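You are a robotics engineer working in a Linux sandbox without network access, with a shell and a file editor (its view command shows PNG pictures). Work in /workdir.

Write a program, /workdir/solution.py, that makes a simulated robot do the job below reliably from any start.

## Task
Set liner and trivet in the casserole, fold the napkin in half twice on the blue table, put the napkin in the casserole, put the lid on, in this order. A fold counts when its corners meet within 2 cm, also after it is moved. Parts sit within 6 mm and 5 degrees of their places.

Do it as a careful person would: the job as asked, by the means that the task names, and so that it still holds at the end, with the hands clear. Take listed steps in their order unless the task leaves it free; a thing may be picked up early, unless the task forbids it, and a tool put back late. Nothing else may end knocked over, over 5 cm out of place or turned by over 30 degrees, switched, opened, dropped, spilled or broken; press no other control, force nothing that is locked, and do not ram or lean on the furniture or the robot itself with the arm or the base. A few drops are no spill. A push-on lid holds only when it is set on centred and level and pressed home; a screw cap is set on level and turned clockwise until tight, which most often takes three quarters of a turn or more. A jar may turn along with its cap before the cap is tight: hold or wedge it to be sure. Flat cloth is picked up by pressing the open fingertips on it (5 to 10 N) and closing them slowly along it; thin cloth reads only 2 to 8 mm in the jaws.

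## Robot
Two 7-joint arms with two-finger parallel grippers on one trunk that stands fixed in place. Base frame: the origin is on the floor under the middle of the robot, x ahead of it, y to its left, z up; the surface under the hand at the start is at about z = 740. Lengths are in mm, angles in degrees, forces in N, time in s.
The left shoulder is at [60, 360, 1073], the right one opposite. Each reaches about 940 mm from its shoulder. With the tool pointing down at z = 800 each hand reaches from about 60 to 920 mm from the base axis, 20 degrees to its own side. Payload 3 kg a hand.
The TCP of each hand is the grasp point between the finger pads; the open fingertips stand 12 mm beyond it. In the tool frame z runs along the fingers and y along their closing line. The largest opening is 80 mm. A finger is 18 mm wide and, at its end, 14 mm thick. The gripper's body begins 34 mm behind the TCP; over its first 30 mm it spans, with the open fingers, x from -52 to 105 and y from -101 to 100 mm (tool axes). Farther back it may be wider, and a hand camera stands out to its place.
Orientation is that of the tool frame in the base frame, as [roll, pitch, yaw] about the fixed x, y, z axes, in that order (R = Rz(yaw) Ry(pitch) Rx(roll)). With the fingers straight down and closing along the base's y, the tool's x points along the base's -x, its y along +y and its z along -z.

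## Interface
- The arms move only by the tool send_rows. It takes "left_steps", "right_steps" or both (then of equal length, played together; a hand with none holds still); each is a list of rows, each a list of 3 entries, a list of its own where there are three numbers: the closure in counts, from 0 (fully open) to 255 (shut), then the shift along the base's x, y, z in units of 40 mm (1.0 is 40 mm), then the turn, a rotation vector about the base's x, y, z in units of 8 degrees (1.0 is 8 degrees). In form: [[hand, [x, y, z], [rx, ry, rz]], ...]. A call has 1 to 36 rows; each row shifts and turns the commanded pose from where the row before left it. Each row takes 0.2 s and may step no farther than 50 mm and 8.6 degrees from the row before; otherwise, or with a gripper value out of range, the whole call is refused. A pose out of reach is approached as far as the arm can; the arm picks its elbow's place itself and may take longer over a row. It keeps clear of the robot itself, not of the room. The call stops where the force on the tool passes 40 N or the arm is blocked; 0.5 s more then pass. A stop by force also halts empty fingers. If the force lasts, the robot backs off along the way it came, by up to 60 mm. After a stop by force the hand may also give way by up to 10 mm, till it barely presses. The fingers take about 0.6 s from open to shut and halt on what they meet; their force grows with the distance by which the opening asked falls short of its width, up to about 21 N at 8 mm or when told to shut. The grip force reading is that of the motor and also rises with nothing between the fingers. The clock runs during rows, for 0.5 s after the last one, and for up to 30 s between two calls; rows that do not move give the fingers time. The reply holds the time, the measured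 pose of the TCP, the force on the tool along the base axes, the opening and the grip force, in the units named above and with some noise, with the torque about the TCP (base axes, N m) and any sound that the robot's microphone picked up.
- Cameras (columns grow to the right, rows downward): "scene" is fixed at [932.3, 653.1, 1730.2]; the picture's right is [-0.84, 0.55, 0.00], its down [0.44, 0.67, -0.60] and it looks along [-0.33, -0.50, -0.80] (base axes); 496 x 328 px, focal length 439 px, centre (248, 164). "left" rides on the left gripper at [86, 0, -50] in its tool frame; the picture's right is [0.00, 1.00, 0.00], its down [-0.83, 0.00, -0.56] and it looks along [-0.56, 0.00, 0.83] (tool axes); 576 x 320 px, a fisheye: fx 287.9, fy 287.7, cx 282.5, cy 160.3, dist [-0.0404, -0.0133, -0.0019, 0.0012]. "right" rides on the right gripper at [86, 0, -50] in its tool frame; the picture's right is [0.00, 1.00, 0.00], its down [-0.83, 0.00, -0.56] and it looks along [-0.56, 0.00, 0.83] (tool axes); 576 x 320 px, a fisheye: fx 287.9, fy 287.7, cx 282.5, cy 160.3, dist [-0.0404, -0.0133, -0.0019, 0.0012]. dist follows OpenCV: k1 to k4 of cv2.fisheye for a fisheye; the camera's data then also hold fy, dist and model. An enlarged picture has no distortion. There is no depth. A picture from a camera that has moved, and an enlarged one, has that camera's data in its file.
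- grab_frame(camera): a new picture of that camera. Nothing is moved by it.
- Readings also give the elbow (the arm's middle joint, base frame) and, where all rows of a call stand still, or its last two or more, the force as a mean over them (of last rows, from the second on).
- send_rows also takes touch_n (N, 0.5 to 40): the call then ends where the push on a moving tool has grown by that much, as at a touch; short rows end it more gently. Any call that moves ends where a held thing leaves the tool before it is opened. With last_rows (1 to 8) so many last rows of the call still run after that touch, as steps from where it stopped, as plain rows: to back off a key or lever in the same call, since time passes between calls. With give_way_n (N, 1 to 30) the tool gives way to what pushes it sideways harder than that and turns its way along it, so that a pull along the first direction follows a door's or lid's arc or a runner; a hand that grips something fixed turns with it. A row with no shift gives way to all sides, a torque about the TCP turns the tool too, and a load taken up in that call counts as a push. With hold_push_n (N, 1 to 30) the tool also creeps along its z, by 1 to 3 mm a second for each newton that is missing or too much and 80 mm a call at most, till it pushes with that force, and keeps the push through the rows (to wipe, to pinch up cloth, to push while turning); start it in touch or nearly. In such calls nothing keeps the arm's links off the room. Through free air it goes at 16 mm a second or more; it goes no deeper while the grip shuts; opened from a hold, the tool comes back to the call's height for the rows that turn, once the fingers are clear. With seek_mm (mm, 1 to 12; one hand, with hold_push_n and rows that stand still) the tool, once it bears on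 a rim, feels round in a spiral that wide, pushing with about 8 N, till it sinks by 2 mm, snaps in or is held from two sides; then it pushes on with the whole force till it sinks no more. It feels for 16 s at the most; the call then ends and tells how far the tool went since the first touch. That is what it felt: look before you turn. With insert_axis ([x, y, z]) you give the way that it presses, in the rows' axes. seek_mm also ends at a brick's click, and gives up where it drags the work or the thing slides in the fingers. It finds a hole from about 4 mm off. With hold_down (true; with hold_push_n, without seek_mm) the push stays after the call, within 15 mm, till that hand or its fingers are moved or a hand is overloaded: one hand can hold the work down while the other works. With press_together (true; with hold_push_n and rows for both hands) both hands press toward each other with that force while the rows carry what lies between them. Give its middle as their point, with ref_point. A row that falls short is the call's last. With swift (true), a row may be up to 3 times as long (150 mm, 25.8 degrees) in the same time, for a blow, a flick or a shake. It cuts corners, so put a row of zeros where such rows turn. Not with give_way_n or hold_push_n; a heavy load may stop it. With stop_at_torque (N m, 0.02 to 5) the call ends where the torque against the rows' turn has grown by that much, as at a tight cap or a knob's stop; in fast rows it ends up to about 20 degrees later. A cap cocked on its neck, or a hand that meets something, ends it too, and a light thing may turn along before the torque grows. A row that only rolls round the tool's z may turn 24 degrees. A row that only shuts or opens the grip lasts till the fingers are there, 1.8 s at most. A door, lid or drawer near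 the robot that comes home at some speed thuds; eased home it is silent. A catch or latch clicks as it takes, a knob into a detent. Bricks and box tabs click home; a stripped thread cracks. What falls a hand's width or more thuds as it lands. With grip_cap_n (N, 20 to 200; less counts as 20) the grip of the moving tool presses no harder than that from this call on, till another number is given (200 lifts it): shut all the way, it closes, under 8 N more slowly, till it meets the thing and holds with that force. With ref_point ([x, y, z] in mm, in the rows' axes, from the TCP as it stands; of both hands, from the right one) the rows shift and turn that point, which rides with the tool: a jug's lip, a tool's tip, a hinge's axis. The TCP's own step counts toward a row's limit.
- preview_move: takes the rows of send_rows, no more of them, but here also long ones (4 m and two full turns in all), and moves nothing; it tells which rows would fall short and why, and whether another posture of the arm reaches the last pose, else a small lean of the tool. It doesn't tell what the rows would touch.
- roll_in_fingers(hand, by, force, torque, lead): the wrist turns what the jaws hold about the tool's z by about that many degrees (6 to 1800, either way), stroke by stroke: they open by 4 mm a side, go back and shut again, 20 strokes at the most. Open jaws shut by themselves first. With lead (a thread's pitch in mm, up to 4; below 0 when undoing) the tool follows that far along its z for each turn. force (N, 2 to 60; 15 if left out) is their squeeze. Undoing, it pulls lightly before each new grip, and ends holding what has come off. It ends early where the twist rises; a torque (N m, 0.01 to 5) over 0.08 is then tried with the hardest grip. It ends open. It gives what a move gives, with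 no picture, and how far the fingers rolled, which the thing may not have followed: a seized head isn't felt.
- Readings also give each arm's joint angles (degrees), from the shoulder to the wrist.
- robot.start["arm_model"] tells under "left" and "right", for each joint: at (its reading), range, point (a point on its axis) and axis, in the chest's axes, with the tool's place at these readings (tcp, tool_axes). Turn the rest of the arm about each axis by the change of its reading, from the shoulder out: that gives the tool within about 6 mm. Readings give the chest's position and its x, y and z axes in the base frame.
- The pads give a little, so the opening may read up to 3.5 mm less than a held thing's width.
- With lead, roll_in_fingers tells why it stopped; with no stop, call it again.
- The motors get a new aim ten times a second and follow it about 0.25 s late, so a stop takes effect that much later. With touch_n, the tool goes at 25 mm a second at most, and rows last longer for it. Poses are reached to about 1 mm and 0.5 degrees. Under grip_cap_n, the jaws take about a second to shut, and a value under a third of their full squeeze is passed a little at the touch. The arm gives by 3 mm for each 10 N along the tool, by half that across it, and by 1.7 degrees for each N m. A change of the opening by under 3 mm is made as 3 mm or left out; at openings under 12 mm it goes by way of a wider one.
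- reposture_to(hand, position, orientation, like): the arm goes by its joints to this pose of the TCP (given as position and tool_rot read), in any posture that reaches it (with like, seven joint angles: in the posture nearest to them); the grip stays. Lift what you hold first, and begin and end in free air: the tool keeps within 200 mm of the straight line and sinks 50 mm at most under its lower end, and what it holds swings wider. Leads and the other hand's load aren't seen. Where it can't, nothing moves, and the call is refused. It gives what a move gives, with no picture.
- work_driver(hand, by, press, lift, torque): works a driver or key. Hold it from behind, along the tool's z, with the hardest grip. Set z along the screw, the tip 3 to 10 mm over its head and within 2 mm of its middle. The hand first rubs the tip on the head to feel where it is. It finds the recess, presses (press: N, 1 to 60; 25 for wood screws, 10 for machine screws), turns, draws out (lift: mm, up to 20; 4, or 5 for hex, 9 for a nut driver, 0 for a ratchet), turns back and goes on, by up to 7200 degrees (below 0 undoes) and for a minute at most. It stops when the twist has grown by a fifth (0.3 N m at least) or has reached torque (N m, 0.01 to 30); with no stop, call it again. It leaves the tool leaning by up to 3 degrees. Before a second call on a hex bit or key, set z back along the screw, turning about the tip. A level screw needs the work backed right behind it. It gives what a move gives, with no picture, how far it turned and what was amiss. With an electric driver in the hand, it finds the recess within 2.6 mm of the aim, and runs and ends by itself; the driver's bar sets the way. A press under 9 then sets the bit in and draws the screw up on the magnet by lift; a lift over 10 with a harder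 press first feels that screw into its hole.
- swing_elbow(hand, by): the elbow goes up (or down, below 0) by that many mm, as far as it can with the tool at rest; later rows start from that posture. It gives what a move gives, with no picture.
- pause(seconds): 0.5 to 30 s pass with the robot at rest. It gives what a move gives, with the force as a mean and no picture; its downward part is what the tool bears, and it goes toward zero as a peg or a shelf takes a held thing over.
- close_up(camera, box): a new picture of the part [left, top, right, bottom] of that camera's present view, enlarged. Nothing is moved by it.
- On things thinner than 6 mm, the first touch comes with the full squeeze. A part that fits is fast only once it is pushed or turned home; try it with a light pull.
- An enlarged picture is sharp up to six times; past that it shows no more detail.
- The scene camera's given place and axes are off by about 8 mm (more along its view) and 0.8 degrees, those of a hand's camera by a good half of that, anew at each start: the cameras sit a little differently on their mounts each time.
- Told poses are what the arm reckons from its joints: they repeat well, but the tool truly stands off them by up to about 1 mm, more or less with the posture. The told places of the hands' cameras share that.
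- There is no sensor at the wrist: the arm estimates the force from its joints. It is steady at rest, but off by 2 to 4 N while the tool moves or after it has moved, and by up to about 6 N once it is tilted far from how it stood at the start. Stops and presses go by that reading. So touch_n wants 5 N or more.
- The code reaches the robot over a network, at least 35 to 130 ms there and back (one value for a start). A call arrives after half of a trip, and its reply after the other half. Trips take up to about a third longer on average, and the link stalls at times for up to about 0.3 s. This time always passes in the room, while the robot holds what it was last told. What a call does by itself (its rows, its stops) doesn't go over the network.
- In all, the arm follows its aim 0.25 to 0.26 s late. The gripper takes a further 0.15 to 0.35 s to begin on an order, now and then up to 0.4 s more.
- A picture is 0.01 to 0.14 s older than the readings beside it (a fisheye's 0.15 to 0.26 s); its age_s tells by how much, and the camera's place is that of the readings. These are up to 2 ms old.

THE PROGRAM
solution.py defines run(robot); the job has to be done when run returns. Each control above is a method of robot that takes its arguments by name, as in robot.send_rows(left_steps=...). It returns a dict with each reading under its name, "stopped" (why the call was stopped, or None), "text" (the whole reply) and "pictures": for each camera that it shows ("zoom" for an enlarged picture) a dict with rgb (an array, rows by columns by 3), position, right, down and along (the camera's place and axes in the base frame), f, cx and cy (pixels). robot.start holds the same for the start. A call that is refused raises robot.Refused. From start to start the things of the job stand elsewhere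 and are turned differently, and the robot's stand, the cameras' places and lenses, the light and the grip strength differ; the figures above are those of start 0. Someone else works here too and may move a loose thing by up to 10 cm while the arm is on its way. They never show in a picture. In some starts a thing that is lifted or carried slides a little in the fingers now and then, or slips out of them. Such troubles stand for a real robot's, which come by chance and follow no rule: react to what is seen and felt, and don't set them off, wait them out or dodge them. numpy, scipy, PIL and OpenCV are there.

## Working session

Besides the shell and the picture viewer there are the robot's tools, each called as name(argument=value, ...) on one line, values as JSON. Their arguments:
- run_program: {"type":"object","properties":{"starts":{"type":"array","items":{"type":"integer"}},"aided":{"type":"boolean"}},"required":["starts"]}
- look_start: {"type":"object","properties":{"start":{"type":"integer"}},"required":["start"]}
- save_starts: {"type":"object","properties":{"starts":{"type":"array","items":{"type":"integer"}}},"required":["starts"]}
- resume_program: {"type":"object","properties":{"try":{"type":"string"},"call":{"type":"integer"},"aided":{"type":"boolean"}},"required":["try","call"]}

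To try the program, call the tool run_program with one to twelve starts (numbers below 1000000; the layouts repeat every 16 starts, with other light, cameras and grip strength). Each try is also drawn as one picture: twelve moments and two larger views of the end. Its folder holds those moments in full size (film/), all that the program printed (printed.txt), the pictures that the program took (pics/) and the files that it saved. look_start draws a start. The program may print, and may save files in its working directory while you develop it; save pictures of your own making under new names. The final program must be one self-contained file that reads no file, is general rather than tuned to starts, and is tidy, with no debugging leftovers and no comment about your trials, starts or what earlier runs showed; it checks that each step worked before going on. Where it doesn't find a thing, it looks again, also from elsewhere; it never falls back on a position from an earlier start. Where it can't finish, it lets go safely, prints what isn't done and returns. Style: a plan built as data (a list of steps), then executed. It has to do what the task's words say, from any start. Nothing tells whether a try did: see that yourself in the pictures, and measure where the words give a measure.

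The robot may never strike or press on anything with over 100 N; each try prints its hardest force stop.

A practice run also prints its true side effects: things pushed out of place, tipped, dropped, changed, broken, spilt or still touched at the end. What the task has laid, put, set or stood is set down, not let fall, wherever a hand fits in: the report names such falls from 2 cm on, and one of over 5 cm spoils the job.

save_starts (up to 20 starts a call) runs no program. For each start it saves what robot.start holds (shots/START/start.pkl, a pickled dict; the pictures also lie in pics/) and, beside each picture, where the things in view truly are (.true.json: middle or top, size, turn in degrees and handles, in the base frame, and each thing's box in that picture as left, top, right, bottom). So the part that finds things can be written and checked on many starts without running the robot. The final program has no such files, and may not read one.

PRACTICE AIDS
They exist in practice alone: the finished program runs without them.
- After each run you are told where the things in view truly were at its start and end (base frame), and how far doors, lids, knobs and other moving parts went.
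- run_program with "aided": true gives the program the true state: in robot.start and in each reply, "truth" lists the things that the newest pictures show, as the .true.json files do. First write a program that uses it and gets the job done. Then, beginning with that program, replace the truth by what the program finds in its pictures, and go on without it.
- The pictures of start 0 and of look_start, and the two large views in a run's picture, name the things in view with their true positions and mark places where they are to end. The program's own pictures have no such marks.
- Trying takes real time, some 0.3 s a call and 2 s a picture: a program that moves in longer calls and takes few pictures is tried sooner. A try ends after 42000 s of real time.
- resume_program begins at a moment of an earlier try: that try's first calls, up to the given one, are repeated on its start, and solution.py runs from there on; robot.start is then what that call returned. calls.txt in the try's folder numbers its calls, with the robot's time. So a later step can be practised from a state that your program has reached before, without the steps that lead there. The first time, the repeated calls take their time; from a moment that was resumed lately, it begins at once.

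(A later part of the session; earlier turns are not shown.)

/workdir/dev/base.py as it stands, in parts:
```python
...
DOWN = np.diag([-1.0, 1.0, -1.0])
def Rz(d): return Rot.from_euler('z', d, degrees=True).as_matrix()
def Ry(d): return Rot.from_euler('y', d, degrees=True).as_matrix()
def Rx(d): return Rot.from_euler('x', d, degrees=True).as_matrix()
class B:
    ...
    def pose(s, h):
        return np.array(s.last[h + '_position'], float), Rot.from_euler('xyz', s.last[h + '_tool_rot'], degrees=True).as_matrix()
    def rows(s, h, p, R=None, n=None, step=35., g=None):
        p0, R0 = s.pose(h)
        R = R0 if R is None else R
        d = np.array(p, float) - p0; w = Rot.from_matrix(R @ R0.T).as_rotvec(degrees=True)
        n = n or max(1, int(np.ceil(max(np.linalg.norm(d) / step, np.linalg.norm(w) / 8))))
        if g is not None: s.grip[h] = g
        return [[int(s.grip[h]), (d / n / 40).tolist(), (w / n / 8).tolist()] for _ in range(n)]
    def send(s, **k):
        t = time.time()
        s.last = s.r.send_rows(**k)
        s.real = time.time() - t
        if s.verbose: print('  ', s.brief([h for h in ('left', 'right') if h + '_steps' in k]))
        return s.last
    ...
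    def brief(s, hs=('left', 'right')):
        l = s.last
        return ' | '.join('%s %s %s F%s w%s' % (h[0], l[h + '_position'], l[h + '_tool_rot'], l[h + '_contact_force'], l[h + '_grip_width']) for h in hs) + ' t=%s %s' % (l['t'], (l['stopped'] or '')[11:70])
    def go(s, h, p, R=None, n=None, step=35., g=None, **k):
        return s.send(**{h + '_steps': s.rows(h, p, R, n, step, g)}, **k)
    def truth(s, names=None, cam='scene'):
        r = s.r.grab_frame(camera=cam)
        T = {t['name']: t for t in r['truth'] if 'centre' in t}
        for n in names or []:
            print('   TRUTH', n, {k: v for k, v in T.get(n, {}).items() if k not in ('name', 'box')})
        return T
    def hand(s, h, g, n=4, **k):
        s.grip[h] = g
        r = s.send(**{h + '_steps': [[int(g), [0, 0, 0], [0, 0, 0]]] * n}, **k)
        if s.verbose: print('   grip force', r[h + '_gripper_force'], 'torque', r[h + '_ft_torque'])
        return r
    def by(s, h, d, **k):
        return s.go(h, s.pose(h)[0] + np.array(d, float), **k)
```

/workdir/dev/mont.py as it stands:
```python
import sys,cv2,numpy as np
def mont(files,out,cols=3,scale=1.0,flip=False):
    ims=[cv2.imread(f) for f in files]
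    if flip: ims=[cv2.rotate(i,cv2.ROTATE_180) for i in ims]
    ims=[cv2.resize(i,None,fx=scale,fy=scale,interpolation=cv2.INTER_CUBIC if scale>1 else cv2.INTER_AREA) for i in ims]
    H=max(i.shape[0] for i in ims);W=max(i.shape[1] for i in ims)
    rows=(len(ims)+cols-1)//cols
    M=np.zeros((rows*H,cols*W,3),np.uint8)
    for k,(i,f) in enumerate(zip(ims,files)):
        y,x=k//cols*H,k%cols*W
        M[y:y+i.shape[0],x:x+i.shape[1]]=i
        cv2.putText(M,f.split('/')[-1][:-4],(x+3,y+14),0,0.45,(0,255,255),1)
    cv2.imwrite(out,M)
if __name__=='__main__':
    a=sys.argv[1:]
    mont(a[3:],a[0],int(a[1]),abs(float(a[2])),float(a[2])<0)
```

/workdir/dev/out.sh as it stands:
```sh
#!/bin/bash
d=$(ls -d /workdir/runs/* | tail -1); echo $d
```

```bash
cd /workdir; cat dev/base.py > solution.py; cat >> solution.py <<'E'
def run(robot):
    b = B(robot)
    b.go('left', [450, 450, 1050], DOWN)
    b.go('right', [420, -400, 1000], DOWN)
    def grab(h, name, rad, depth, tilt):
        for _ in range(3):
            R = Rx(-tilt) @ DOWN
            for up in (90, 50):
                c = np.array(b.truth(cam=h)[name]['centre'])
                g = np.array([c[0], c[1] + rad, depth])
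                b.go(h, g - R[:, 2] * up, R, g=150)
            b.go(h, g, R, touch_n=6)
            b.hand(h, 255, 2)
            b.by(h, [0, 0, 80], step=15)
            if b.last[h + '_grip_width'] > 0.5: return
            b.hand(h, 150, 2)
    grab('right', 'steel liner', 108.5, 781, 0)
    T = b.truth(['steel liner', 'casserole'], 'right')
    off = b.pose('right')[0] - T['steel liner']['centre']
    c = np.array(T['casserole']['centre'])
    b.go('right', [c[0] + off[0], c[1] + off[1], 865], DOWN)
    b.truth(['steel liner'], 'right')
    b.go('right', [c[0] + off[0], c[1] + off[1], 780], DOWN, touch_n=6)
    b.truth(['steel liner', 'casserole'], 'right')
    robot.grab_frame(camera='left')
    b.hand('right', 215)
    b.truth(['steel liner', 'casserole'], 'right')
    b.hand('right', 170)
    b.truth(['steel liner', 'casserole'], 'right')
    b.by('right', [0, 0, 80], step=15)
    b.truth(['steel liner', 'casserole'], 'right')
    b.go('right', [c[0], c[1] - 320, 950], Rz(90) @ DOWN, g=0)
    grab('left', 'steel trivet', 102, 757, 6)
    T = b.truth(['steel trivet', 'casserole'], 'scene')
    R = b.pose('left')[1]
    off = b.pose('left')[0] - T['steel trivet']['centre']
    c = np.array(T['casserole']['centre'])
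    b.go('left', [c[0] + off[0], c[1] + off[1], 860], R)
    b.truth(['steel trivet'], 'right')
    b.go('left', [c[0] + off[0], c[1] + off[1], 780], R, touch_n=6)
    b.truth(['steel trivet', 'steel liner', 'casserole'], 'left')
    robot.grab_frame(camera='right')
    b.hand('left', 200)
    b.truth(['steel trivet', 'steel liner', 'casserole'], 'left')
    b.by('left', [0, 0, 80], step=15)
    b.go('left', [500, 300, 1000], DOWN, g=0)
    b.truth(['steel trivet', 'steel liner', 'casserole'], 'right')
E
```

```text
(no output)
```

run_program(starts=[1], aided=true)

```text
start 1: the program ran to its end; ended at 58 s after 40 calls; force stops 0; side effects: none; picture: runs/005_start1/film.png
truly, at the start (base frame, mm): casserole middle [540.0, -216.0, 768.0], turned -106.0 degrees; steel liner middle [477.0, -517.0, 767.0], turned -87.0 degrees; steel trivet middle [647.0, 396.0, 750.0], turned 77.0 degrees; napkin middle [520.0, 88.0, 741.0], its own corners [[384.0, 208.0, 741.0], [405.0, -50.0, 743.0], [656.0, -33.0, 743.0], [642.0, 225.0, 742.0]], 100% lying open; blue table top [700.0, -50.0, 740.0], turned -90.0 degrees; casserole top [540.0, -216.0, 756.0], turned -106.0 degrees; casserole lid middle [857.0, 0.0, 763.0], turned 103.0 degrees
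truly, at the end (base frame, mm): casserole middle [540.0, -215.0, 768.0], turned -106.0 degrees; steel liner middle [539.0, -214.0, 775.0], turned -85.0 degrees; steel trivet middle [539.0, -212.0, 762.0], turned 77.0 degrees; napkin middle [520.0, 88.0, 741.0], its own corners [[384.0, 208.0, 741.0], [405.0, -50.0, 743.0], [656.0, -33.0, 743.0], [642.0, 225.0, 742.0]], 100% lying open; blue table top [700.0, -50.0, 740.0], turned -90.0 degrees; casserole top [540.0, -215.0, 756.0], turned -106.0 degrees; casserole lid middle [857.0, 0.0, 763.0], turned 103.0 degrees
0 
   TRUTH steel trivet {'centre': [649.0, 396.0, 819.0], 'size': [210.0, 210.0, 20.0], 'yaw': 77.0, 'tilt': 6, 'foot_top_z': [795.0, 842.0], 'handles': [[749.0, 373.0, 820.0]]}
   TRUTH casserole {'centre': [540.0, -215.0, 768.0], 'size': [248.0, 248.0, 56.0], 'yaw': -106.0, 'tilt': 0, 'foot_top_z': [740.0, 796.0]}
   l [537.4, -112.4, 859.9] [-174.0, -0.1, 179.9] F[0.2, -1.4, -0.2] w3.2 t=47.3 
   TRUTH steel trivet {'centre': [538.0, -214.0, 842.0], 'size': [210.0, 210.0, 20.0], 'yaw': 77.0, 'tilt': 6, 'foot_top_z': [818.0, 865.0], 'handles': [[639.0, -237.0, 843.0]]}
   l [538.1, -112.8, 816.0] [-174.0, -0.1, 179.9] F[1.3, -1.7, -0.4] w3.2 t=50.3 row 2 (left hand): the force on the tool changed by as much
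   TRUTH steel trivet {'centre': [539.0, -214.0, 798.0], 'size': [210.0, 210.0, 20.0], 'yaw': 77.0, 'tilt': 6, 'foot_top_z': [774.0, 822.0], 'handles': [[640.0, -237.0, 799.0]]}
   TRUTH steel liner {'centre': [539.0, -216.0, 775.0], 'size': [232.0, 232.0, 54.0], 'yaw': -85.0, 'tilt': 0, 'foot_top_z': [748.0, 802.0], 'handles': [[430.0, -226.0, 788.0]]}
   TRUTH casserole {'centre': [540.0, -215.0, 768.0], 'size': [248.0, 248.0, 56.0], 'yaw': -106.0, 'tilt': 0, 'foot_top_z': [740.0, 796.0]}
   l [538.2, -113.1, 816.1] [-174.0, -0.1, 179.9] F[-2.8, -0.9, 4.6] w17.5 t=52.4 
   grip force 0.1 torque [0.12, -0.1, -0.15]
   TRUTH steel trivet {'centre': [539.0, -212.0, 762.0], 'size': [210.0, 210.0, 20.0], 'yaw': 77.0, 'tilt': 0, 'foot_top_z': [752.0, 772.0], 'handles': [[640.0, -234.0, 766.0]]}
   TRUTH steel liner {'centre': [539.0, -214.0, 775.0], 'size': [232.0, 232.0, 54.0], 'yaw': -85.0, 'tilt': 0, 'foot_top_z': [748.0, 802.0], 'handles': [[430.0, -224.0, 788.0]]}
   TRUTH casserole {'centre': [540.0, -215.0, 768.0], 'size': [248.0, 248.0, 56.0], 'yaw': -106.0, 'tilt': 0, 'foot_top_z': [740.0, 796.0]}
   l [538.2, -113.0, 895.2] [-174.0, -0.1, 179.9] F[0.3, -0.4, 0.9] w17.3 t=54.4 
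   l [500.3, 300.6, 1000.0] [-179.9, -0.1, 180.0] F[0.5, -1.3, 2.5] w79.7 t=57.6 
   TRUTH steel trivet {'centre': [539.0, -212.0, 762.0], 'size': [210.0, 210.0, 20.0], 'yaw': 77.0, 'tilt': 0, 'foot_top_z': [752.0, 772.0], 'handles': [[640.0, -234.0, 766.0]]}
   TRUTH steel liner {'centre': [539.0, -214.0, 775.0], 'size': [232.0, 232.0, 54.0], 'yaw': -85.0, 'tilt': 0, 'foot_top_z': [748.0, 802.0], 'handles': [[430.0, -224.0, 788.0]]}
   TRUTH casserole {'centre': [540.0, -215.0, 768.0], 'size': [248.0, 248.0, 56.0], 'yaw': -106.0, 'tilt': 0, 'foot_top_z': [740.0, 796.0]}
```

```bash
cd /workdir; d=$(dev/out.sh); sed "s/'size': [^]]*\], //; s/'handles.*//" $d/printed.txt | cut -c1-170 ; ls $d/pics | grep png | tr '\n' ' '
```

```text
   l [450.8, 449.5, 1050.7] [-180.0, 0.0, 180.0] F[-1.8, -1.5, 0.3] w79.9 t=2.9 
   r [420.4, -399.8, 1000.0] [179.9, 0.1, -180.0] F[1.0, -0.6, -2.0] w79.9 t=4.8 
   r [476.5, -408.9, 871.5] [-180.0, 0.0, -180.0] F[-0.2, 0.1, -0.5] w32.9 t=6.6 
   r [476.8, -407.8, 830.5] [-180.0, 0.0, -180.0] F[0.6, 0.4, 0.0] w32.9 t=7.8 
   r [476.9, -408.0, 780.6] [-180.0, 0.0, -180.0] F[-1.1, -0.7, -0.6] w32.9 t=10.4 
   r [476.9, -407.9, 780.6] [-179.9, 0.0, -180.0] F[-0.6, -0.4, -0.7] w2.5 t=11.8 
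   grip force 40.9 torque [0.02, -0.03, -0.05]
   r [476.7, -408.3, 860.8] [179.7, -0.1, 180.0] F[-0.1, 0.1, -3.4] w2.5 t=13.8 
   TRUTH steel liner {'centre': [481.0, -518.0, 846.0], 'yaw': -85.0, 'tilt': 1, 'foot_top_z': [817.0, 874.0], 
   TRUTH casserole {'centre': [540.0, -216.0, 768.0], 'yaw': -106.0, 'tilt': 0, 'foot_top_z': [740.0, 796.0]}
   r [536.8, -106.7, 865.8] [-179.8, -0.1, -179.9] F[0.9, -1.0, -2.7] w2.5 t=17.1 
   TRUTH steel liner {'centre': [541.0, -216.0, 852.0], 'yaw': -85.0, 'tilt': 0, 'foot_top_z': [824.0, 879.0], 
   r [535.8, -106.9, 808.4] [-179.8, -0.1, -179.8] F[-0.9, -0.9, -2.5] w2.5 t=20.6 row 3 (right hand): the force on the tool changed by as muc
   TRUTH steel liner {'centre': [540.0, -216.0, 794.0], 'yaw': -85.0, 'tilt': 0, 'foot_top_z': [766.0, 822.0], 
   TRUTH casserole {'centre': [540.0, -216.0, 768.0], 'yaw': -106.0, 'tilt': 0, 'foot_top_z': [740.0, 796.0]}
   r [536.5, -105.7, 808.3] [-179.9, 0.0, -179.9] F[-1.0, -1.1, -0.4] w12.4 t=23.5 
   grip force 0.0 torque [-0.03, -0.03, 0.07]
   TRUTH steel liner {'centre': [539.0, -217.0, 775.0], 'yaw': -85.0, 'tilt': 0, 'foot_top_z': [748.0, 802.0], 
   TRUTH casserole {'centre': [540.0, -216.0, 768.0], 'yaw': -106.0, 'tilt': 0, 'foot_top_z': [740.0, 796.0]}
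   r [536.2, -105.8, 808.3] [-179.8, -0.1, -179.9] F[-0.9, -0.8, -0.8] w26.5 t=25.9 
   grip force 0.0 torque [-0.06, -0.02, 0.05]
   TRUTH steel liner {'centre': [539.0, -216.0, 775.0], 'yaw': -85.0, 'tilt': 0, 'foot_top_z': [748.0, 802.0], 
   TRUTH casserole {'centre': [540.0, -215.0, 768.0], 'yaw': -106.0, 'tilt': 0, 'foot_top_z': [740.0, 796.0]}
   r [536.3, -106.0, 887.2] [-179.8, -0.1, -179.9] F[-0.5, -1.2, -1.8] w26.5 t=27.9 
   TRUTH steel liner {'centre': [539.0, -216.0, 775.0], 'yaw': -85.0, 'tilt': 0, 'foot_top_z': [748.0, 802.0], 
   TRUTH casserole {'centre': [540.0, -215.0, 768.0], 'yaw': -106.0, 'tilt': 0, 'foot_top_z': [740.0, 796.0]}
   r [539.6, -536.8, 949.9] [-179.9, 0.1, -90.0] F[-0.2, 1.1, -0.8] w79.9 t=31.4 
   l [646.4, 508.6, 846.8] [-174.2, 0.1, 179.8] F[0.6, 0.5, -0.1] w32.8 t=34.8 
   l [646.7, 503.5, 806.6] [-173.8, -0.1, -179.7] F[-0.3, 0.0, -0.2] w32.8 t=36.1 
   l [646.5, 498.0, 757.6] [-173.7, -0.1, 179.8] F[-1.6, 0.0, 1.6] w32.8 t=38.7 
   l [647.2, 497.7, 758.1] [-173.2, 0.0, 179.7] F[-0.5, -1.5, 4.3] w4.0 t=40.4 
   grip force 41.9 torque [-0.38, 0.03, -0.2]
   l [647.8, 497.6, 836.5] [-174.0, -0.1, 179.9] F[-0.9, -0.8, 0.9] w3.2 t=43.0 
   TRUTH steel trivet {'centre': [649.0, 396.0, 819.0], 'yaw': 77.0, 'tilt': 6, 'foot_top_z': [795.0, 842.0], 
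   TRUTH casserole {'centre': [540.0, -215.0, 768.0], 'yaw': -106.0, 'tilt': 0, 'foot_top_z': [740.0, 796.0]}
   l [537.4, -112.4, 859.9] [-174.0, -0.1, 179.9] F[0.2, -1.4, -0.2] w3.2 t=47.3 
   TRUTH steel trivet {'centre': [538.0, -214.0, 842.0], 'yaw': 77.0, 'tilt': 6, 'foot_top_z': [818.0, 865.0], 
   l [538.1, -112.8, 816.0] [-174.0, -0.1, 179.9] F[1.3, -1.7, -0.4] w3.2 t=50.3 row 2 (left hand): the force on the tool changed by as much
   TRUTH steel trivet {'centre': [539.0, -214.0, 798.0], 'yaw': 77.0, 'tilt': 6, 'foot_top_z': [774.0, 822.0], 
   TRUTH steel liner {'centre': [539.0, -216.0, 775.0], 'yaw': -85.0, 'tilt': 0, 'foot_top_z': [748.0, 802.0], 
   TRUTH casserole {'centre': [540.0, -215.0, 768.0], 'yaw': -106.0, 'tilt': 0, 'foot_top_z': [740.0, 796.0]}
   l [538.2, -113.1, 816.1] [-174.0, -0.1, 179.9] F[-2.8, -0.9, 4.6] w17.5 t=52.4 
   grip force 0.1 torque [0.12, -0.1, -0.15]
   TRUTH steel trivet {'centre': [539.0, -212.0, 762.0], 'yaw': 77.0, 'tilt': 0, 'foot_top_z': [752.0, 772.0], 
   TRUTH steel liner {'centre': [539.0, -214.0, 775.0], 'yaw': -85.0, 'tilt': 0, 'foot_top_z': [748.0, 802.0], 
   TRUTH casserole {'centre': [540.0, -215.0, 768.0], 'yaw': -106.0, 'tilt': 0, 'foot_top_z': [740.0, 796.0]}
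   l [538.2, -113.0, 895.2] [-174.0, -0.1, 179.9] F[0.3, -0.4, 0.9] w17.3 t=54.4 
   l [500.3, 300.6, 1000.0] [-179.9, -0.1, 180.0] F[0.5, -1.3, 2.5] w79.7 t=57.6 
   TRUTH steel trivet {'centre': [539.0, -212.0, 762.0], 'yaw': 77.0, 'tilt': 0, 'foot_top_z': [752.0, 772.0], 
   TRUTH steel liner {'centre': [539.0, -214.0, 775.0], 'yaw': -85.0, 'tilt': 0, 'foot_top_z': [748.0, 802.0], 
   TRUTH casserole {'centre': [540.0, -215.0, 768.0], 'yaw': -106.0, 'tilt': 0, 'foot_top_z': [740.0, 796.0]}
000_left.png 000_right.png 000_scene.png 003_right.png 006_right.png 012_right.png 015_right.png 017_right.png 018_left.png 021_right.png 023_right.png 025_right.png 028_left.png 030_left.png 036_scene.png 038_right.png 041_left.png 042_right.png 044_left.png 048_right.png 
```

```bash
cd /workdir; cat >> dev/base.py <<'E'
    def path(s, P, **k):
        """P: {hand: [(p, R), ...]} one row per entry"""
        steps = {}
        for h, L in P.items():
            p0, R0 = s.pose(h); rows = []
            for p, R in L:
                rows.append([int(s.grip[h]), ((np.array(p) - p0) / 40).tolist(), (Rot.from_matrix(R @ R0.T).as_rotvec(degrees=True) / 8).tolist()])
                p0, R0 = np.array(p, float), R
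            steps[h + '_steps'] = rows
        return s.send(**steps, **k)
    def nap(s, tag='', cam='scene'):
        t = s.truth(cam=cam).get('napkin')
        if t is None: print('no napkin'); return None
        c = np.array(t['own_corners'])
        print('  NAP', tag, c.astype(int).tolist(), 'top', t['top_z'], 'open', t['lies_open'])
        return c
    def pinch(s, hs, w0, n=10, push=7):
        g0 = 255 * (1 - w0 / 80)
        s.send(**{h + '_steps': [[int(g0), [0, 0, 0], [0, 0, 0]]] * 4 for h in hs}, hold_push_n=push)
        s.send(**{h + '_steps': [[int(g), [0, 0, 0], [0, 0, 0]] for g in np.linspace(g0, 255, n + 1)[1:]] + [[255, [0, 0, 0], [0, 0, 0]]] * 3 for h in hs}, hold_push_n=push)
        for h in hs: s.grip[h] = 255
def cnt(w): return int(round(255 * (1 - w / 80)))
E
cat dev/base.py > solution.py; cat >> solution.py <<'E'
def run(robot):
    b = B(robot)
    C = b.nap('start')
    ctr = C.mean(0)
    b.go('right', [ctr[0], ctr[1] - 260, 900], Rz(90) @ Ry(-15) @ DOWN)
    far, near = (C[2] + C[3]) / 2, (C[0] + C[1]) / 2
    d = near - far; d[2] = 0; L = np.linalg.norm(d); d /= L
    yaw = np.degrees(np.arctan2(-d[1], -d[0]))
    R = Rz(yaw - 90) @ DOWN
    w = 30
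    p = far + d * (w / 2 + 8)
    b.go('left', [p[0], p[1], 850], R, g=cnt(w))
    b.go('left', [p[0], p[1], 770], R)
    b.go('left', [p[0], p[1], 745], R, touch_n=5)
    b.pinch(['left'], w)
    b.nap('pinched', 'right'); robot.grab_frame(camera='left')
    p0 = b.pose('left')[0]
    b.by('left', [0, 0, 20], step=5)
    b.nap('lifted', 'right'); robot.grab_frame(camera='left')
    e = near - d * 10
    def pt(a):
        q = p0 + (e - p0) * (1 - np.cos(a)) / 2
        q[2] = p0[2] + 5 + 85 * np.sin(a)
        return q
    for A in (np.linspace(.3, 1.6, 10), np.linspace(1.7, 2.5, 8), np.linspace(2.6, np.pi, 8)):
        b.path({'left': [(pt(a), R) for a in A]})
        b.nap('arc', 'right')
    robot.grab_frame(camera='left')
    b.hand('left', cnt(25))
    b.nap('open', 'right')
    b.by('left', [0, 0, 60], step=10)
    b.by('left', [0, 60, 120])
    b.nap('end', 'right'); robot.grab_frame(camera='left')
E
```

```text
(no output)
```

run_program(starts=[1], aided=true)

```text
start 1: the program ran to its end; ended at 32 s after 25 calls; force stops 0; side effects: none; picture: runs/006_start1/film.png
truly, at the start (base frame, mm): casserole middle [540.0, -216.0, 768.0], turned -106.0 degrees; steel liner middle [477.0, -517.0, 767.0], turned -87.0 degrees; steel trivet middle [647.0, 396.0, 750.0], turned 77.0 degrees; napkin middle [520.0, 88.0, 741.0], its own corners [[384.0, 208.0, 741.0], [405.0, -50.0, 743.0], [656.0, -33.0, 743.0], [642.0, 225.0, 742.0]], 100% lying open; blue table top [700.0, -50.0, 740.0], turned -90.0 degrees; casserole top [540.0, -216.0, 756.0], turned -106.0 degrees; casserole lid middle [857.0, 0.0, 763.0], turned 103.0 degrees
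truly, at the end (base frame, mm): casserole middle [540.0, -216.0, 768.0], turned -106.0 degrees; steel liner middle [477.0, -517.0, 767.0], turned -87.0 degrees; steel trivet middle [647.0, 396.0, 750.0], turned 77.0 degrees; napkin middle [456.0, 87.0, 745.0], its own corners [[400.0, 210.0, 741.0], [422.0, -48.0, 743.0], [504.0, 29.0, 760.0], [501.0, 99.0, 754.0]], 38% lying open; blue table top [700.0, -50.0, 740.0], turned -90.0 degrees; casserole top [540.0, -216.0, 756.0], turned -106.0 degrees; casserole lid middle [857.0, 0.0, 763.0], turned 103.0 degrees
  NAP start [[384, 208, 741], [405, -50, 743], [656, -33, 743], [642, 225, 742]] top 747.0 open 1.0
   r [522.3, -172.4, 900.3] [-179.9, 15.0, -90.1] F[0.4, -1.4, -0.3] w79.9 t=3.2 
   l [625.7, 95.1, 851.3] [-180.0, 0.1, 93.7] F[0.7, 0.1, 3.3] w30.2 t=6.1 
   l [625.7, 94.4, 768.7] [-179.9, 0.0, 93.9] F[0.0, 0.6, 1.5] w30.2 t=7.3 
   l [626.9, 95.0, 754.1] [180.0, 0.0, 93.9] F[-0.6, 1.5, 4.6] w30.2 t=8.9 row 1 (left hand): the force on the tool changed by as much
   l [626.8, 94.9, 754.0] [180.0, 0.0, 93.9] F[-0.9, 0.9, 5.2] w30.2 t=10.4 
   l [626.9, 94.1, 753.9] [179.8, 0.1, 93.9] F[0.2, -0.5, 7.3] w1.3 t=16.6 
  NAP pinched [[401, 209, 741], [423, -49, 743], [677, -7, 741], [660, 216, 741]] top 754.0 open 0.94
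   l [626.1, 94.8, 770.9] [-180.0, 0.1, 93.9] F[-1.8, 0.0, 1.3] w1.3 t=18.4 
  NAP lifted [[399, 209, 741], [423, -49, 743], [677, -9, 743], [659, 214, 742]] top 768.0 open 0.95
   l [512.7, 86.4, 844.3] [179.9, 0.1, 93.9] F[0.5, -0.7, 1.4] w1.3 t=21.3 
  NAP arc [[400, 209, 741], [423, -49, 743], [580, 85, 741], [548, 106, 741]] top 841.0 open 0.56
   l [426.5, 81.1, 809.3] [179.9, 0.1, 93.9] F[0.8, 0.9, 2.2] w1.3 t=23.7 
  NAP arc [[399, 209, 741], [423, -49, 743], [525, 67, 742], [504, 98, 752]] top 806.0 open 0.39
   l [404.4, 79.3, 758.6] [-179.7, -0.6, 93.9] F[-0.2, 1.3, 0.8] w1.3 t=26.1 
  NAP arc [[399, 209, 741], [421, -49, 743], [497, 33, 756], [498, 98, 754]] top 769.0 open 0.38
   l [404.6, 79.4, 758.8] [-179.7, -0.6, 93.9] F[-0.3, 1.3, 0.3] w25.4 t=28.2 
   grip force 0.1 torque [-0.07, 0.01, -0.14]
  NAP open [[400, 209, 741], [422, -47, 743], [503, 29, 761], [502, 99, 754]] top 768.0 open 0.38
   l [404.5, 80.2, 818.5] [-179.7, -0.6, 93.9] F[0.4, -0.8, 0.1] w25.4 t=30.2 
   l [404.1, 139.4, 939.0] [-179.9, -0.2, 93.8] F[1.6, -0.3, 1.3] w25.4 t=31.6 
  NAP end [[400, 210, 741], [422, -48, 743], [504, 29, 760], [501, 99, 754]] top 773.0 open 0.38
```

```bash
cd /workdir; d=$(dev/out.sh); python3 dev/mont.py dev/m.png 3 -1 $(ls $d/pics/*.png | grep -v -e 000_ -e scene)
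```

```text
(no output)
```

View /workdir/dev/m.png

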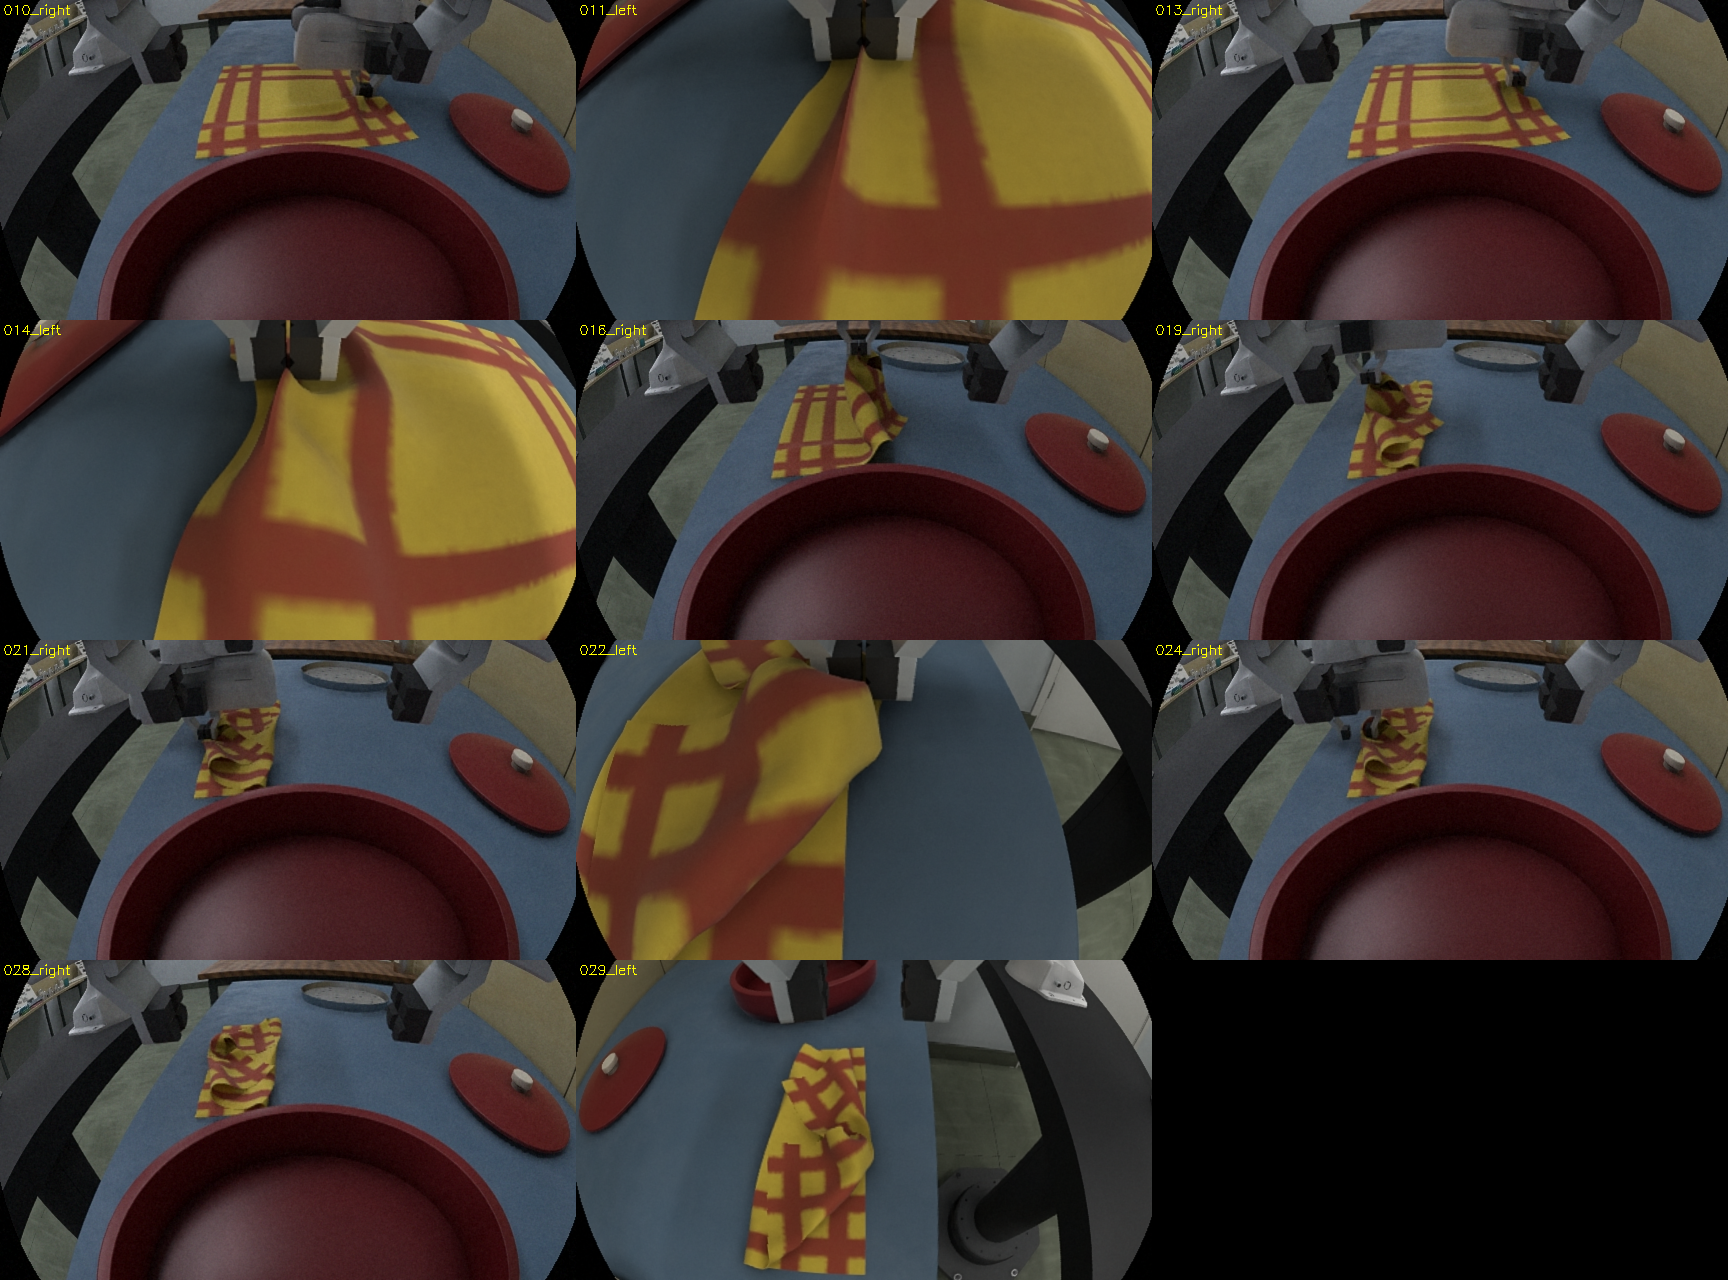

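```bash
cd /workdir; cat >> dev/base.py <<'E'
def variant(V):
    import os
    f = '/workdir/dev/counter'
    k = int(open(f).read()); open(f, 'w').write(str(k + 1))
    print('VARIANT', k, V[k % len(V)])
    return V[k % len(V)]
def go2(b, T, step=35., n=None, **k):
    n = n or max(len(b.rows(h, p, R, step=step)) for h, (p, R) in T.items())
    return b.send(**{h + '_steps': b.rows(h, p, R, n) for h, (p, R) in T.items()}, **k)
def unit(v):
    v = np.array([v[0], v[1], 0.]); return v / np.linalg.norm(v)
def at(p, z): return np.array([p[0], p[1], z], float)
E
echo 0 > dev/counter
cat dev/base.py > solution.py; cat >> solution.py <<'E'
def run(robot):
    b = B(robot); b.verbose = False
    v = variant([dict(w=24, m=7), dict(w=24, m=0), dict(w=30, m=-10)])
    w, m = v['w'], v['m']
    C = b.nap('start')
    src = {'right': C[2], 'left': C[3]}; dst = {'right': C[1], 'left': C[0]}
    d = unit(C[0] + C[1] - C[2] - C[3]); e = unit(C[3] - C[2])
    yaw = np.degrees(np.arctan2(-d[1], -d[0]))
    R = {'left': Rz(yaw - 90) @ DOWN, 'right': Rz(yaw + 90) @ DOWN}
    inw = {'right': e, 'left': -e}
    P = {h: src[h] + d * (w / 2 + m) + inw[h] * 12 for h in src}
    for h in P: b.grip[h] = cnt(w)
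    go2(b, {h: (at(P[h], 880), R[h]) for h in P})
    go2(b, {h: (at(P[h], 765), R[h]) for h in P})
    b.verbose = True
    for h in P: b.go(h, at(P[h], 745), R[h], touch_n=5)
    b.pinch(list(P), w)
    C = b.nap('pinched', 'right'); robot.grab_frame(camera='left')
    b.verbose = False
    dst = {'right': C[1], 'left': C[0]}
    P0 = {h: b.pose(h)[0] for h in P}
    E = {h: dst[h] + inw[h] * 12 - d * 0 for h in P}
    def pt(h, a):
        q = P0[h] + (E[h] - P0[h]) * (1 - np.cos(a)) / 2
        q[2] = P0[h][2] + 6 + 85 * np.sin(a)
        return q
    for A in (np.linspace(.1, 1.6, 12), np.linspace(1.7, np.pi, 14)):
        b.path({h: [(pt(h, a), R[h]) for a in A] for h in P})
        b.nap('arc', 'left')
    print(b.brief())
    for h in P: b.grip[h] = cnt(20)
    go2(b, {h: b.pose(h) for h in P}, n=3)
    b.nap('open', 'left')
    go2(b, {h: (b.pose(h)[0] + d * 15 + [0, 0, 40], R[h]) for h in P}, step=10)
    go2(b, {'left': (at(C.mean(0) + d * 65 + e * 100, 920), R['left']), 'right': (at(C.mean(0) - e * 250, 950), R['right'])})
    C = b.nap('end', 'left')
    print('ERR', C[2] - C[1], C[3] - C[0])
E
```

```text
(no output)
```

run_program(starts=[1,17,33], aided=true)

```text
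start 1: the program ran to its end; ended at 26 s after 18 calls; force stops 0; side effects: none; picture: runs/007_start1/film.png
truly, at the start (base frame, mm): casserole middle [540.0, -216.0, 768.0], turned -106.0 degrees; steel liner middle [477.0, -517.0, 767.0], turned -87.0 degrees; steel trivet middle [647.0, 396.0, 750.0], turned 77.0 degrees; napkin middle [520.0, 88.0, 741.0], its own corners [[384.0, 208.0, 741.0], [405.0, -50.0, 743.0], [656.0, -33.0, 743.0], [642.0, 225.0, 742.0]], 100% lying open; blue table top [700.0, -50.0, 740.0], turned -90.0 degrees; casserole top [540.0, -216.0, 756.0], turned -106.0 degrees; casserole lid middle [857.0, 0.0, 763.0], turned 103.0 degrees
truly, at the end (base frame, mm): casserole middle [540.0, -216.0, 768.0], turned -106.0 degrees; steel liner middle [477.0, -517.0, 767.0], turned -87.0 degrees; steel trivet middle [647.0, 396.0, 750.0], turned 77.0 degrees; napkin middle [532.0, 89.0, 741.0], its own corners [[398.0, 211.0, 741.0], [413.0, -48.0, 743.0], [666.0, -29.0, 742.0], [654.0, 222.0, 742.0]], 100% lying open; blue table top [700.0, -50.0, 740.0], turned -90.0 degrees; casserole top [540.0, -216.0, 756.0], turned -106.0 degrees; casserole lid middle [857.0, 0.0, 763.0], turned 103.0 degrees
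VARIANT 2 {'w': 30, 'm': -10}
  NAP start [[384, 208, 741], [405, -50, 743], [656, -33, 743], [642, 225, 742]] top 747.0 open 1.0
   r [650.9, -21.5, 753.8] [-179.9, -0.1, -86.3] F[2.1, -1.1, 0.6] w29.5 t=6.1 row 1 (right hand): the force on the tool changed by as muc
   l [638.2, 212.6, 754.0] [-179.8, 0.0, 93.8] F[-0.1, 1.1, 2.2] w29.9 t=7.5 row 1 (left hand): the force on the tool changed by as much
   l [638.6, 212.4, 753.9] [-179.7, 0.0, 93.8] F[-2.9, 1.7, 7.4] w30.1 | r [651.9, -20.7, 753.5] [180.0, 0.0, -86.3] F[-0.3, -2.2, 7.6] w29.9 t=9.0 
   l [638.2, 212.3, 754.3] [-180.0, 0.2, 93.7] F[0.4, 0.0, 1.9] w5.8 | r [651.6, -20.5, 753.8] [-179.7, 0.1, -86.2] F[1.3, -0.3, -0.7] w6.7 t=12.9 row 8 (right hand): the held thing left the tool; the comma
  NAP pinched [[398, 212, 741], [413, -47, 743], [663, -30, 740], [649, 224, 740]] top 744.0 open 0.99
  NAP arc [[398, 211, 741], [413, -48, 743], [666, -29, 742], [654, 222, 742]] top 744.0 open 1.0
  NAP arc [[398, 211, 741], [413, -48, 743], [666, -29, 742], [654, 222, 742]] top 744.0 open 1.0
l [398.7, 200.7, 761.7] [179.8, -0.2, 93.7] F[0.3, -1.2, 3.3] w0.0 | r [412.2, -34.3, 759.3] [179.6, -0.2, -86.2] F[-0.4, 0.0, -0.3] w0.0 t=19.9 
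  NAP open [[398, 211, 741], [413, -48, 743], [666, -29, 742], [654, 222, 742]] top 744.0 open 1.0
  NAP end [[398, 211, 741], [413, -48, 743], [666, -29, 742], [654, 222, 742]] top 744.0 open 1.0
ERR [253.  19.  -1.] [256.  11.   1.]

start 17: the program ran to its end; ended at 36 s after 18 calls; force stops 0; side effects: none; picture: runs/007_start17/film.png
truly, at the start (base frame, mm): casserole middle [540.0, -216.0, 768.0], turned -106.0 degrees; steel liner middle [477.0, -517.0, 767.0], turned -87.0 degrees; steel trivet middle [647.0, 396.0, 750.0], turned 77.0 degrees; napkin middle [520.0, 88.0, 741.0], its own corners [[384.0, 208.0, 741.0], [405.0, -50.0, 743.0], [656.0, -33.0, 743.0], [642.0, 225.0, 742.0]], 100% lying open; blue table top [700.0, -50.0, 740.0], turned -90.0 degrees; casserole top [540.0, -216.0, 756.0], turned -106.0 degrees; casserole lid middle [857.0, 0.0, 763.0], turned 103.0 degrees
truly, at the end (base frame, mm): casserole middle [540.0, -216.0, 768.0], turned -106.0 degrees; steel liner middle [477.0, -517.0, 767.0], turned -87.0 degrees; steel trivet middle [647.0, 396.0, 750.0], turned 77.0 degrees; napkin middle [478.0, 66.0, 743.0], its own corners [[405.0, 206.0, 741.0], [407.0, -54.0, 742.0], [415.0, -55.0, 747.0], [610.0, 97.0, 742.0]], 58% lying open; blue table top [700.0, -50.0, 740.0], turned -90.0 degrees; casserole top [540.0, -216.0, 756.0], turned -106.0 degrees; casserole lid middle [857.0, 0.0, 763.0], turned 103.0 degrees
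VARIANT 0 {'w': 24, 'm': 7}
  NAP start [[384, 208, 741], [405, -50, 743], [656, -33, 743], [642, 225, 742]] top 747.0 open 1.0
   r [635.9, -22.7, 754.0] [179.9, 0.1, -86.2] F[-1.7, -2.2, -1.6] w14.4 t=6.0 row 1 (right hand): the force on the tool changed by as muc
   l [623.8, 212.2, 753.8] [-180.0, 0.3, 93.8] F[1.0, -1.0, 0.6] w23.6 t=7.4 row 1 (left hand): the force on the tool changed by as much
   l [624.1, 212.1, 753.6] [-180.0, 0.3, 93.8] F[0.8, -1.7, 6.3] w23.6 | r [637.7, -21.6, 753.4] [-179.8, 0.0, -86.2] F[-0.8, -3.2, 8.0] w23.4 t=9.6 
   l [624.4, 211.7, 753.6] [179.9, 0.2, 94.0] F[1.9, -0.9, 7.2] w1.6 | r [637.0, -21.7, 753.5] [-179.7, 0.2, -86.2] F[-1.7, -2.7, 5.7] w1.4 t=19.1 
  NAP pinched [[395, 205, 741], [417, -53, 743], [650, -32, 740], [645, 224, 740]] top 752.0 open 0.96
  NAP arc [[404, 207, 741], [408, -53, 743], [525, -44, 819], [640, 138, 742]] top 837.0 open 0.68
  NAP arc [[405, 206, 741], [407, -54, 741], [420, -54, 741], [610, 97, 742]] top 760.0 open 0.58
l [395.7, 193.4, 759.0] [179.9, -0.3, 94.0] F[1.6, 0.2, -0.4] w0.0 | r [417.1, -41.6, 759.4] [179.9, -0.1, -86.0] F[-1.7, -0.9, -1.6] w1.4 t=25.9 
  NAP open [[405, 206, 741], [407, -54, 742], [411, -54, 744], [610, 97, 742]] top 757.0 open 0.58
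  NAP end [[405, 206, 741], [407, -54, 742], [415, -55, 747], [610, 97, 742]] top 757.0 open 0.58
ERR [ 8. -1.  5.] [ 205. -109.    1.]

start 33: the program ran to its end; ended at 31 s after 18 calls; force stops 0; side effects: none; picture: runs/007_start33/film.png
truly, at the start (base frame, mm): casserole middle [540.0, -216.0, 768.0], turned -106.0 degrees; steel liner middle [477.0, -517.0, 767.0], turned -87.0 degrees; steel trivet middle [647.0, 397.0, 750.0], turned 77.0 degrees; napkin middle [520.0, 88.0, 741.0], its own corners [[384.0, 208.0, 741.0], [405.0, -50.0, 743.0], [656.0, -33.0, 743.0], [642.0, 225.0, 742.0]], 100% lying open; blue table top [700.0, -50.0, 740.0], turned -90.0 degrees; casserole top [540.0, -216.0, 756.0], turned -106.0 degrees; casserole lid middle [857.0, 0.0, 763.0], turned 103.0 degrees
truly, at the end (base frame, mm): casserole middle [540.0, -216.0, 768.0], turned -106.0 degrees; steel liner middle [477.0, -517.0, 767.0], turned -87.0 degrees; steel trivet middle [647.0, 397.0, 750.0], turned 77.0 degrees; napkin middle [472.0, 52.0, 744.0], its own corners [[419.0, 204.0, 741.0], [361.0, -49.0, 742.0], [420.0, -47.0, 747.0], [603.0, 68.0, 743.0]], 62% lying open; blue table top [700.0, -50.0, 740.0], turned -90.0 degrees; casserole top [540.0, -216.0, 756.0], turned -106.0 degrees; casserole lid middle [857.0, 0.0, 763.0], turned 103.0 degrees
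VARIANT 1 {'w': 24, 'm': 0}
  NAP start [[384, 208, 741], [405, -50, 743], [656, -33, 743], [642, 225, 742]] top 747.0 open 1.0
   r [643.8, -22.1, 754.0] [179.9, 0.0, -86.2] F[0.1, -1.0, 1.5] w24.6 t=6.1 row 1 (right hand): the force on the tool changed by as muc
   l [630.9, 212.3, 753.4] [179.9, -0.2, 93.8] F[1.5, -0.1, -0.8] w24.0 t=7.5 row 1 (left hand): the force on the tool changed by as much
   l [631.5, 212.1, 753.0] [179.9, -0.2, 93.8] F[1.6, 0.2, 8.0] w24.3 | r [644.2, -21.8, 753.8] [179.9, 0.0, -86.2] F[-1.6, -1.8, 7.6] w24.6 t=8.9 
   l [631.8, 211.3, 753.1] [179.6, 0.1, 94.0] F[3.0, 1.5, 5.6] w1.6 | r [644.4, -21.2, 753.9] [-179.8, 0.1, -85.9] F[-0.7, -0.8, 8.0] w1.6 t=19.1 
  NAP pinched [[394, 210, 741], [410, -49, 743], [648, -25, 740], [647, 222, 740]] top 751.0 open 0.97
  NAP arc [[420, 212, 741], [373, -43, 743], [533, -31, 826], [658, 129, 742]] top 837.0 open 0.77
  NAP arc [[419, 204, 741], [362, -48, 742], [413, -41, 747], [603, 69, 743]] top 768.0 open 0.62
l [394.3, 198.0, 760.0] [-179.7, -0.2, 93.6] F[1.5, 1.8, -1.2] w0.0 | r [409.3, -36.5, 760.6] [-179.9, -0.2, -86.3] F[-0.9, -0.4, 3.3] w1.6 t=25.5 
  NAP open [[419, 204, 741], [361, -49, 742], [422, -41, 746], [603, 69, 743]] top 767.0 open 0.62
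  NAP end [[419, 204, 741], [361, -49, 742], [420, -47, 747], [603, 68, 743]] top 766.0 open 0.62
ERR [59.  2.  5.] [ 184. -136.    2.]
```

```bash
cd /workdir; ls runs/007_start17/pics/*.png | tr '\n' ' '; python3 dev/mont.py dev/m.png 3 -1 $(ls runs/007_start17/pics/*.png | grep -v -e 000_ -e scene | head -3) $(ls runs/007_start33/pics/*.png | grep -v -e 000_ -e scene | head -3)  $(ls runs/007_start1/pics/*.png | grep -v -e 000_ -e scene | head -3)
```

```text
runs/007_start17/pics/000_left.png runs/007_start17/pics/000_right.png runs/007_start17/pics/000_scene.png runs/007_start17/pics/001_scene.png runs/007_start17/pics/010_right.png runs/007_start17/pics/011_left.png runs/007_start17/pics/013_left.png runs/007_start17/pics/016_left.png runs/007_start17/pics/019_left.png runs/007_start17/pics/022_left.png 
```

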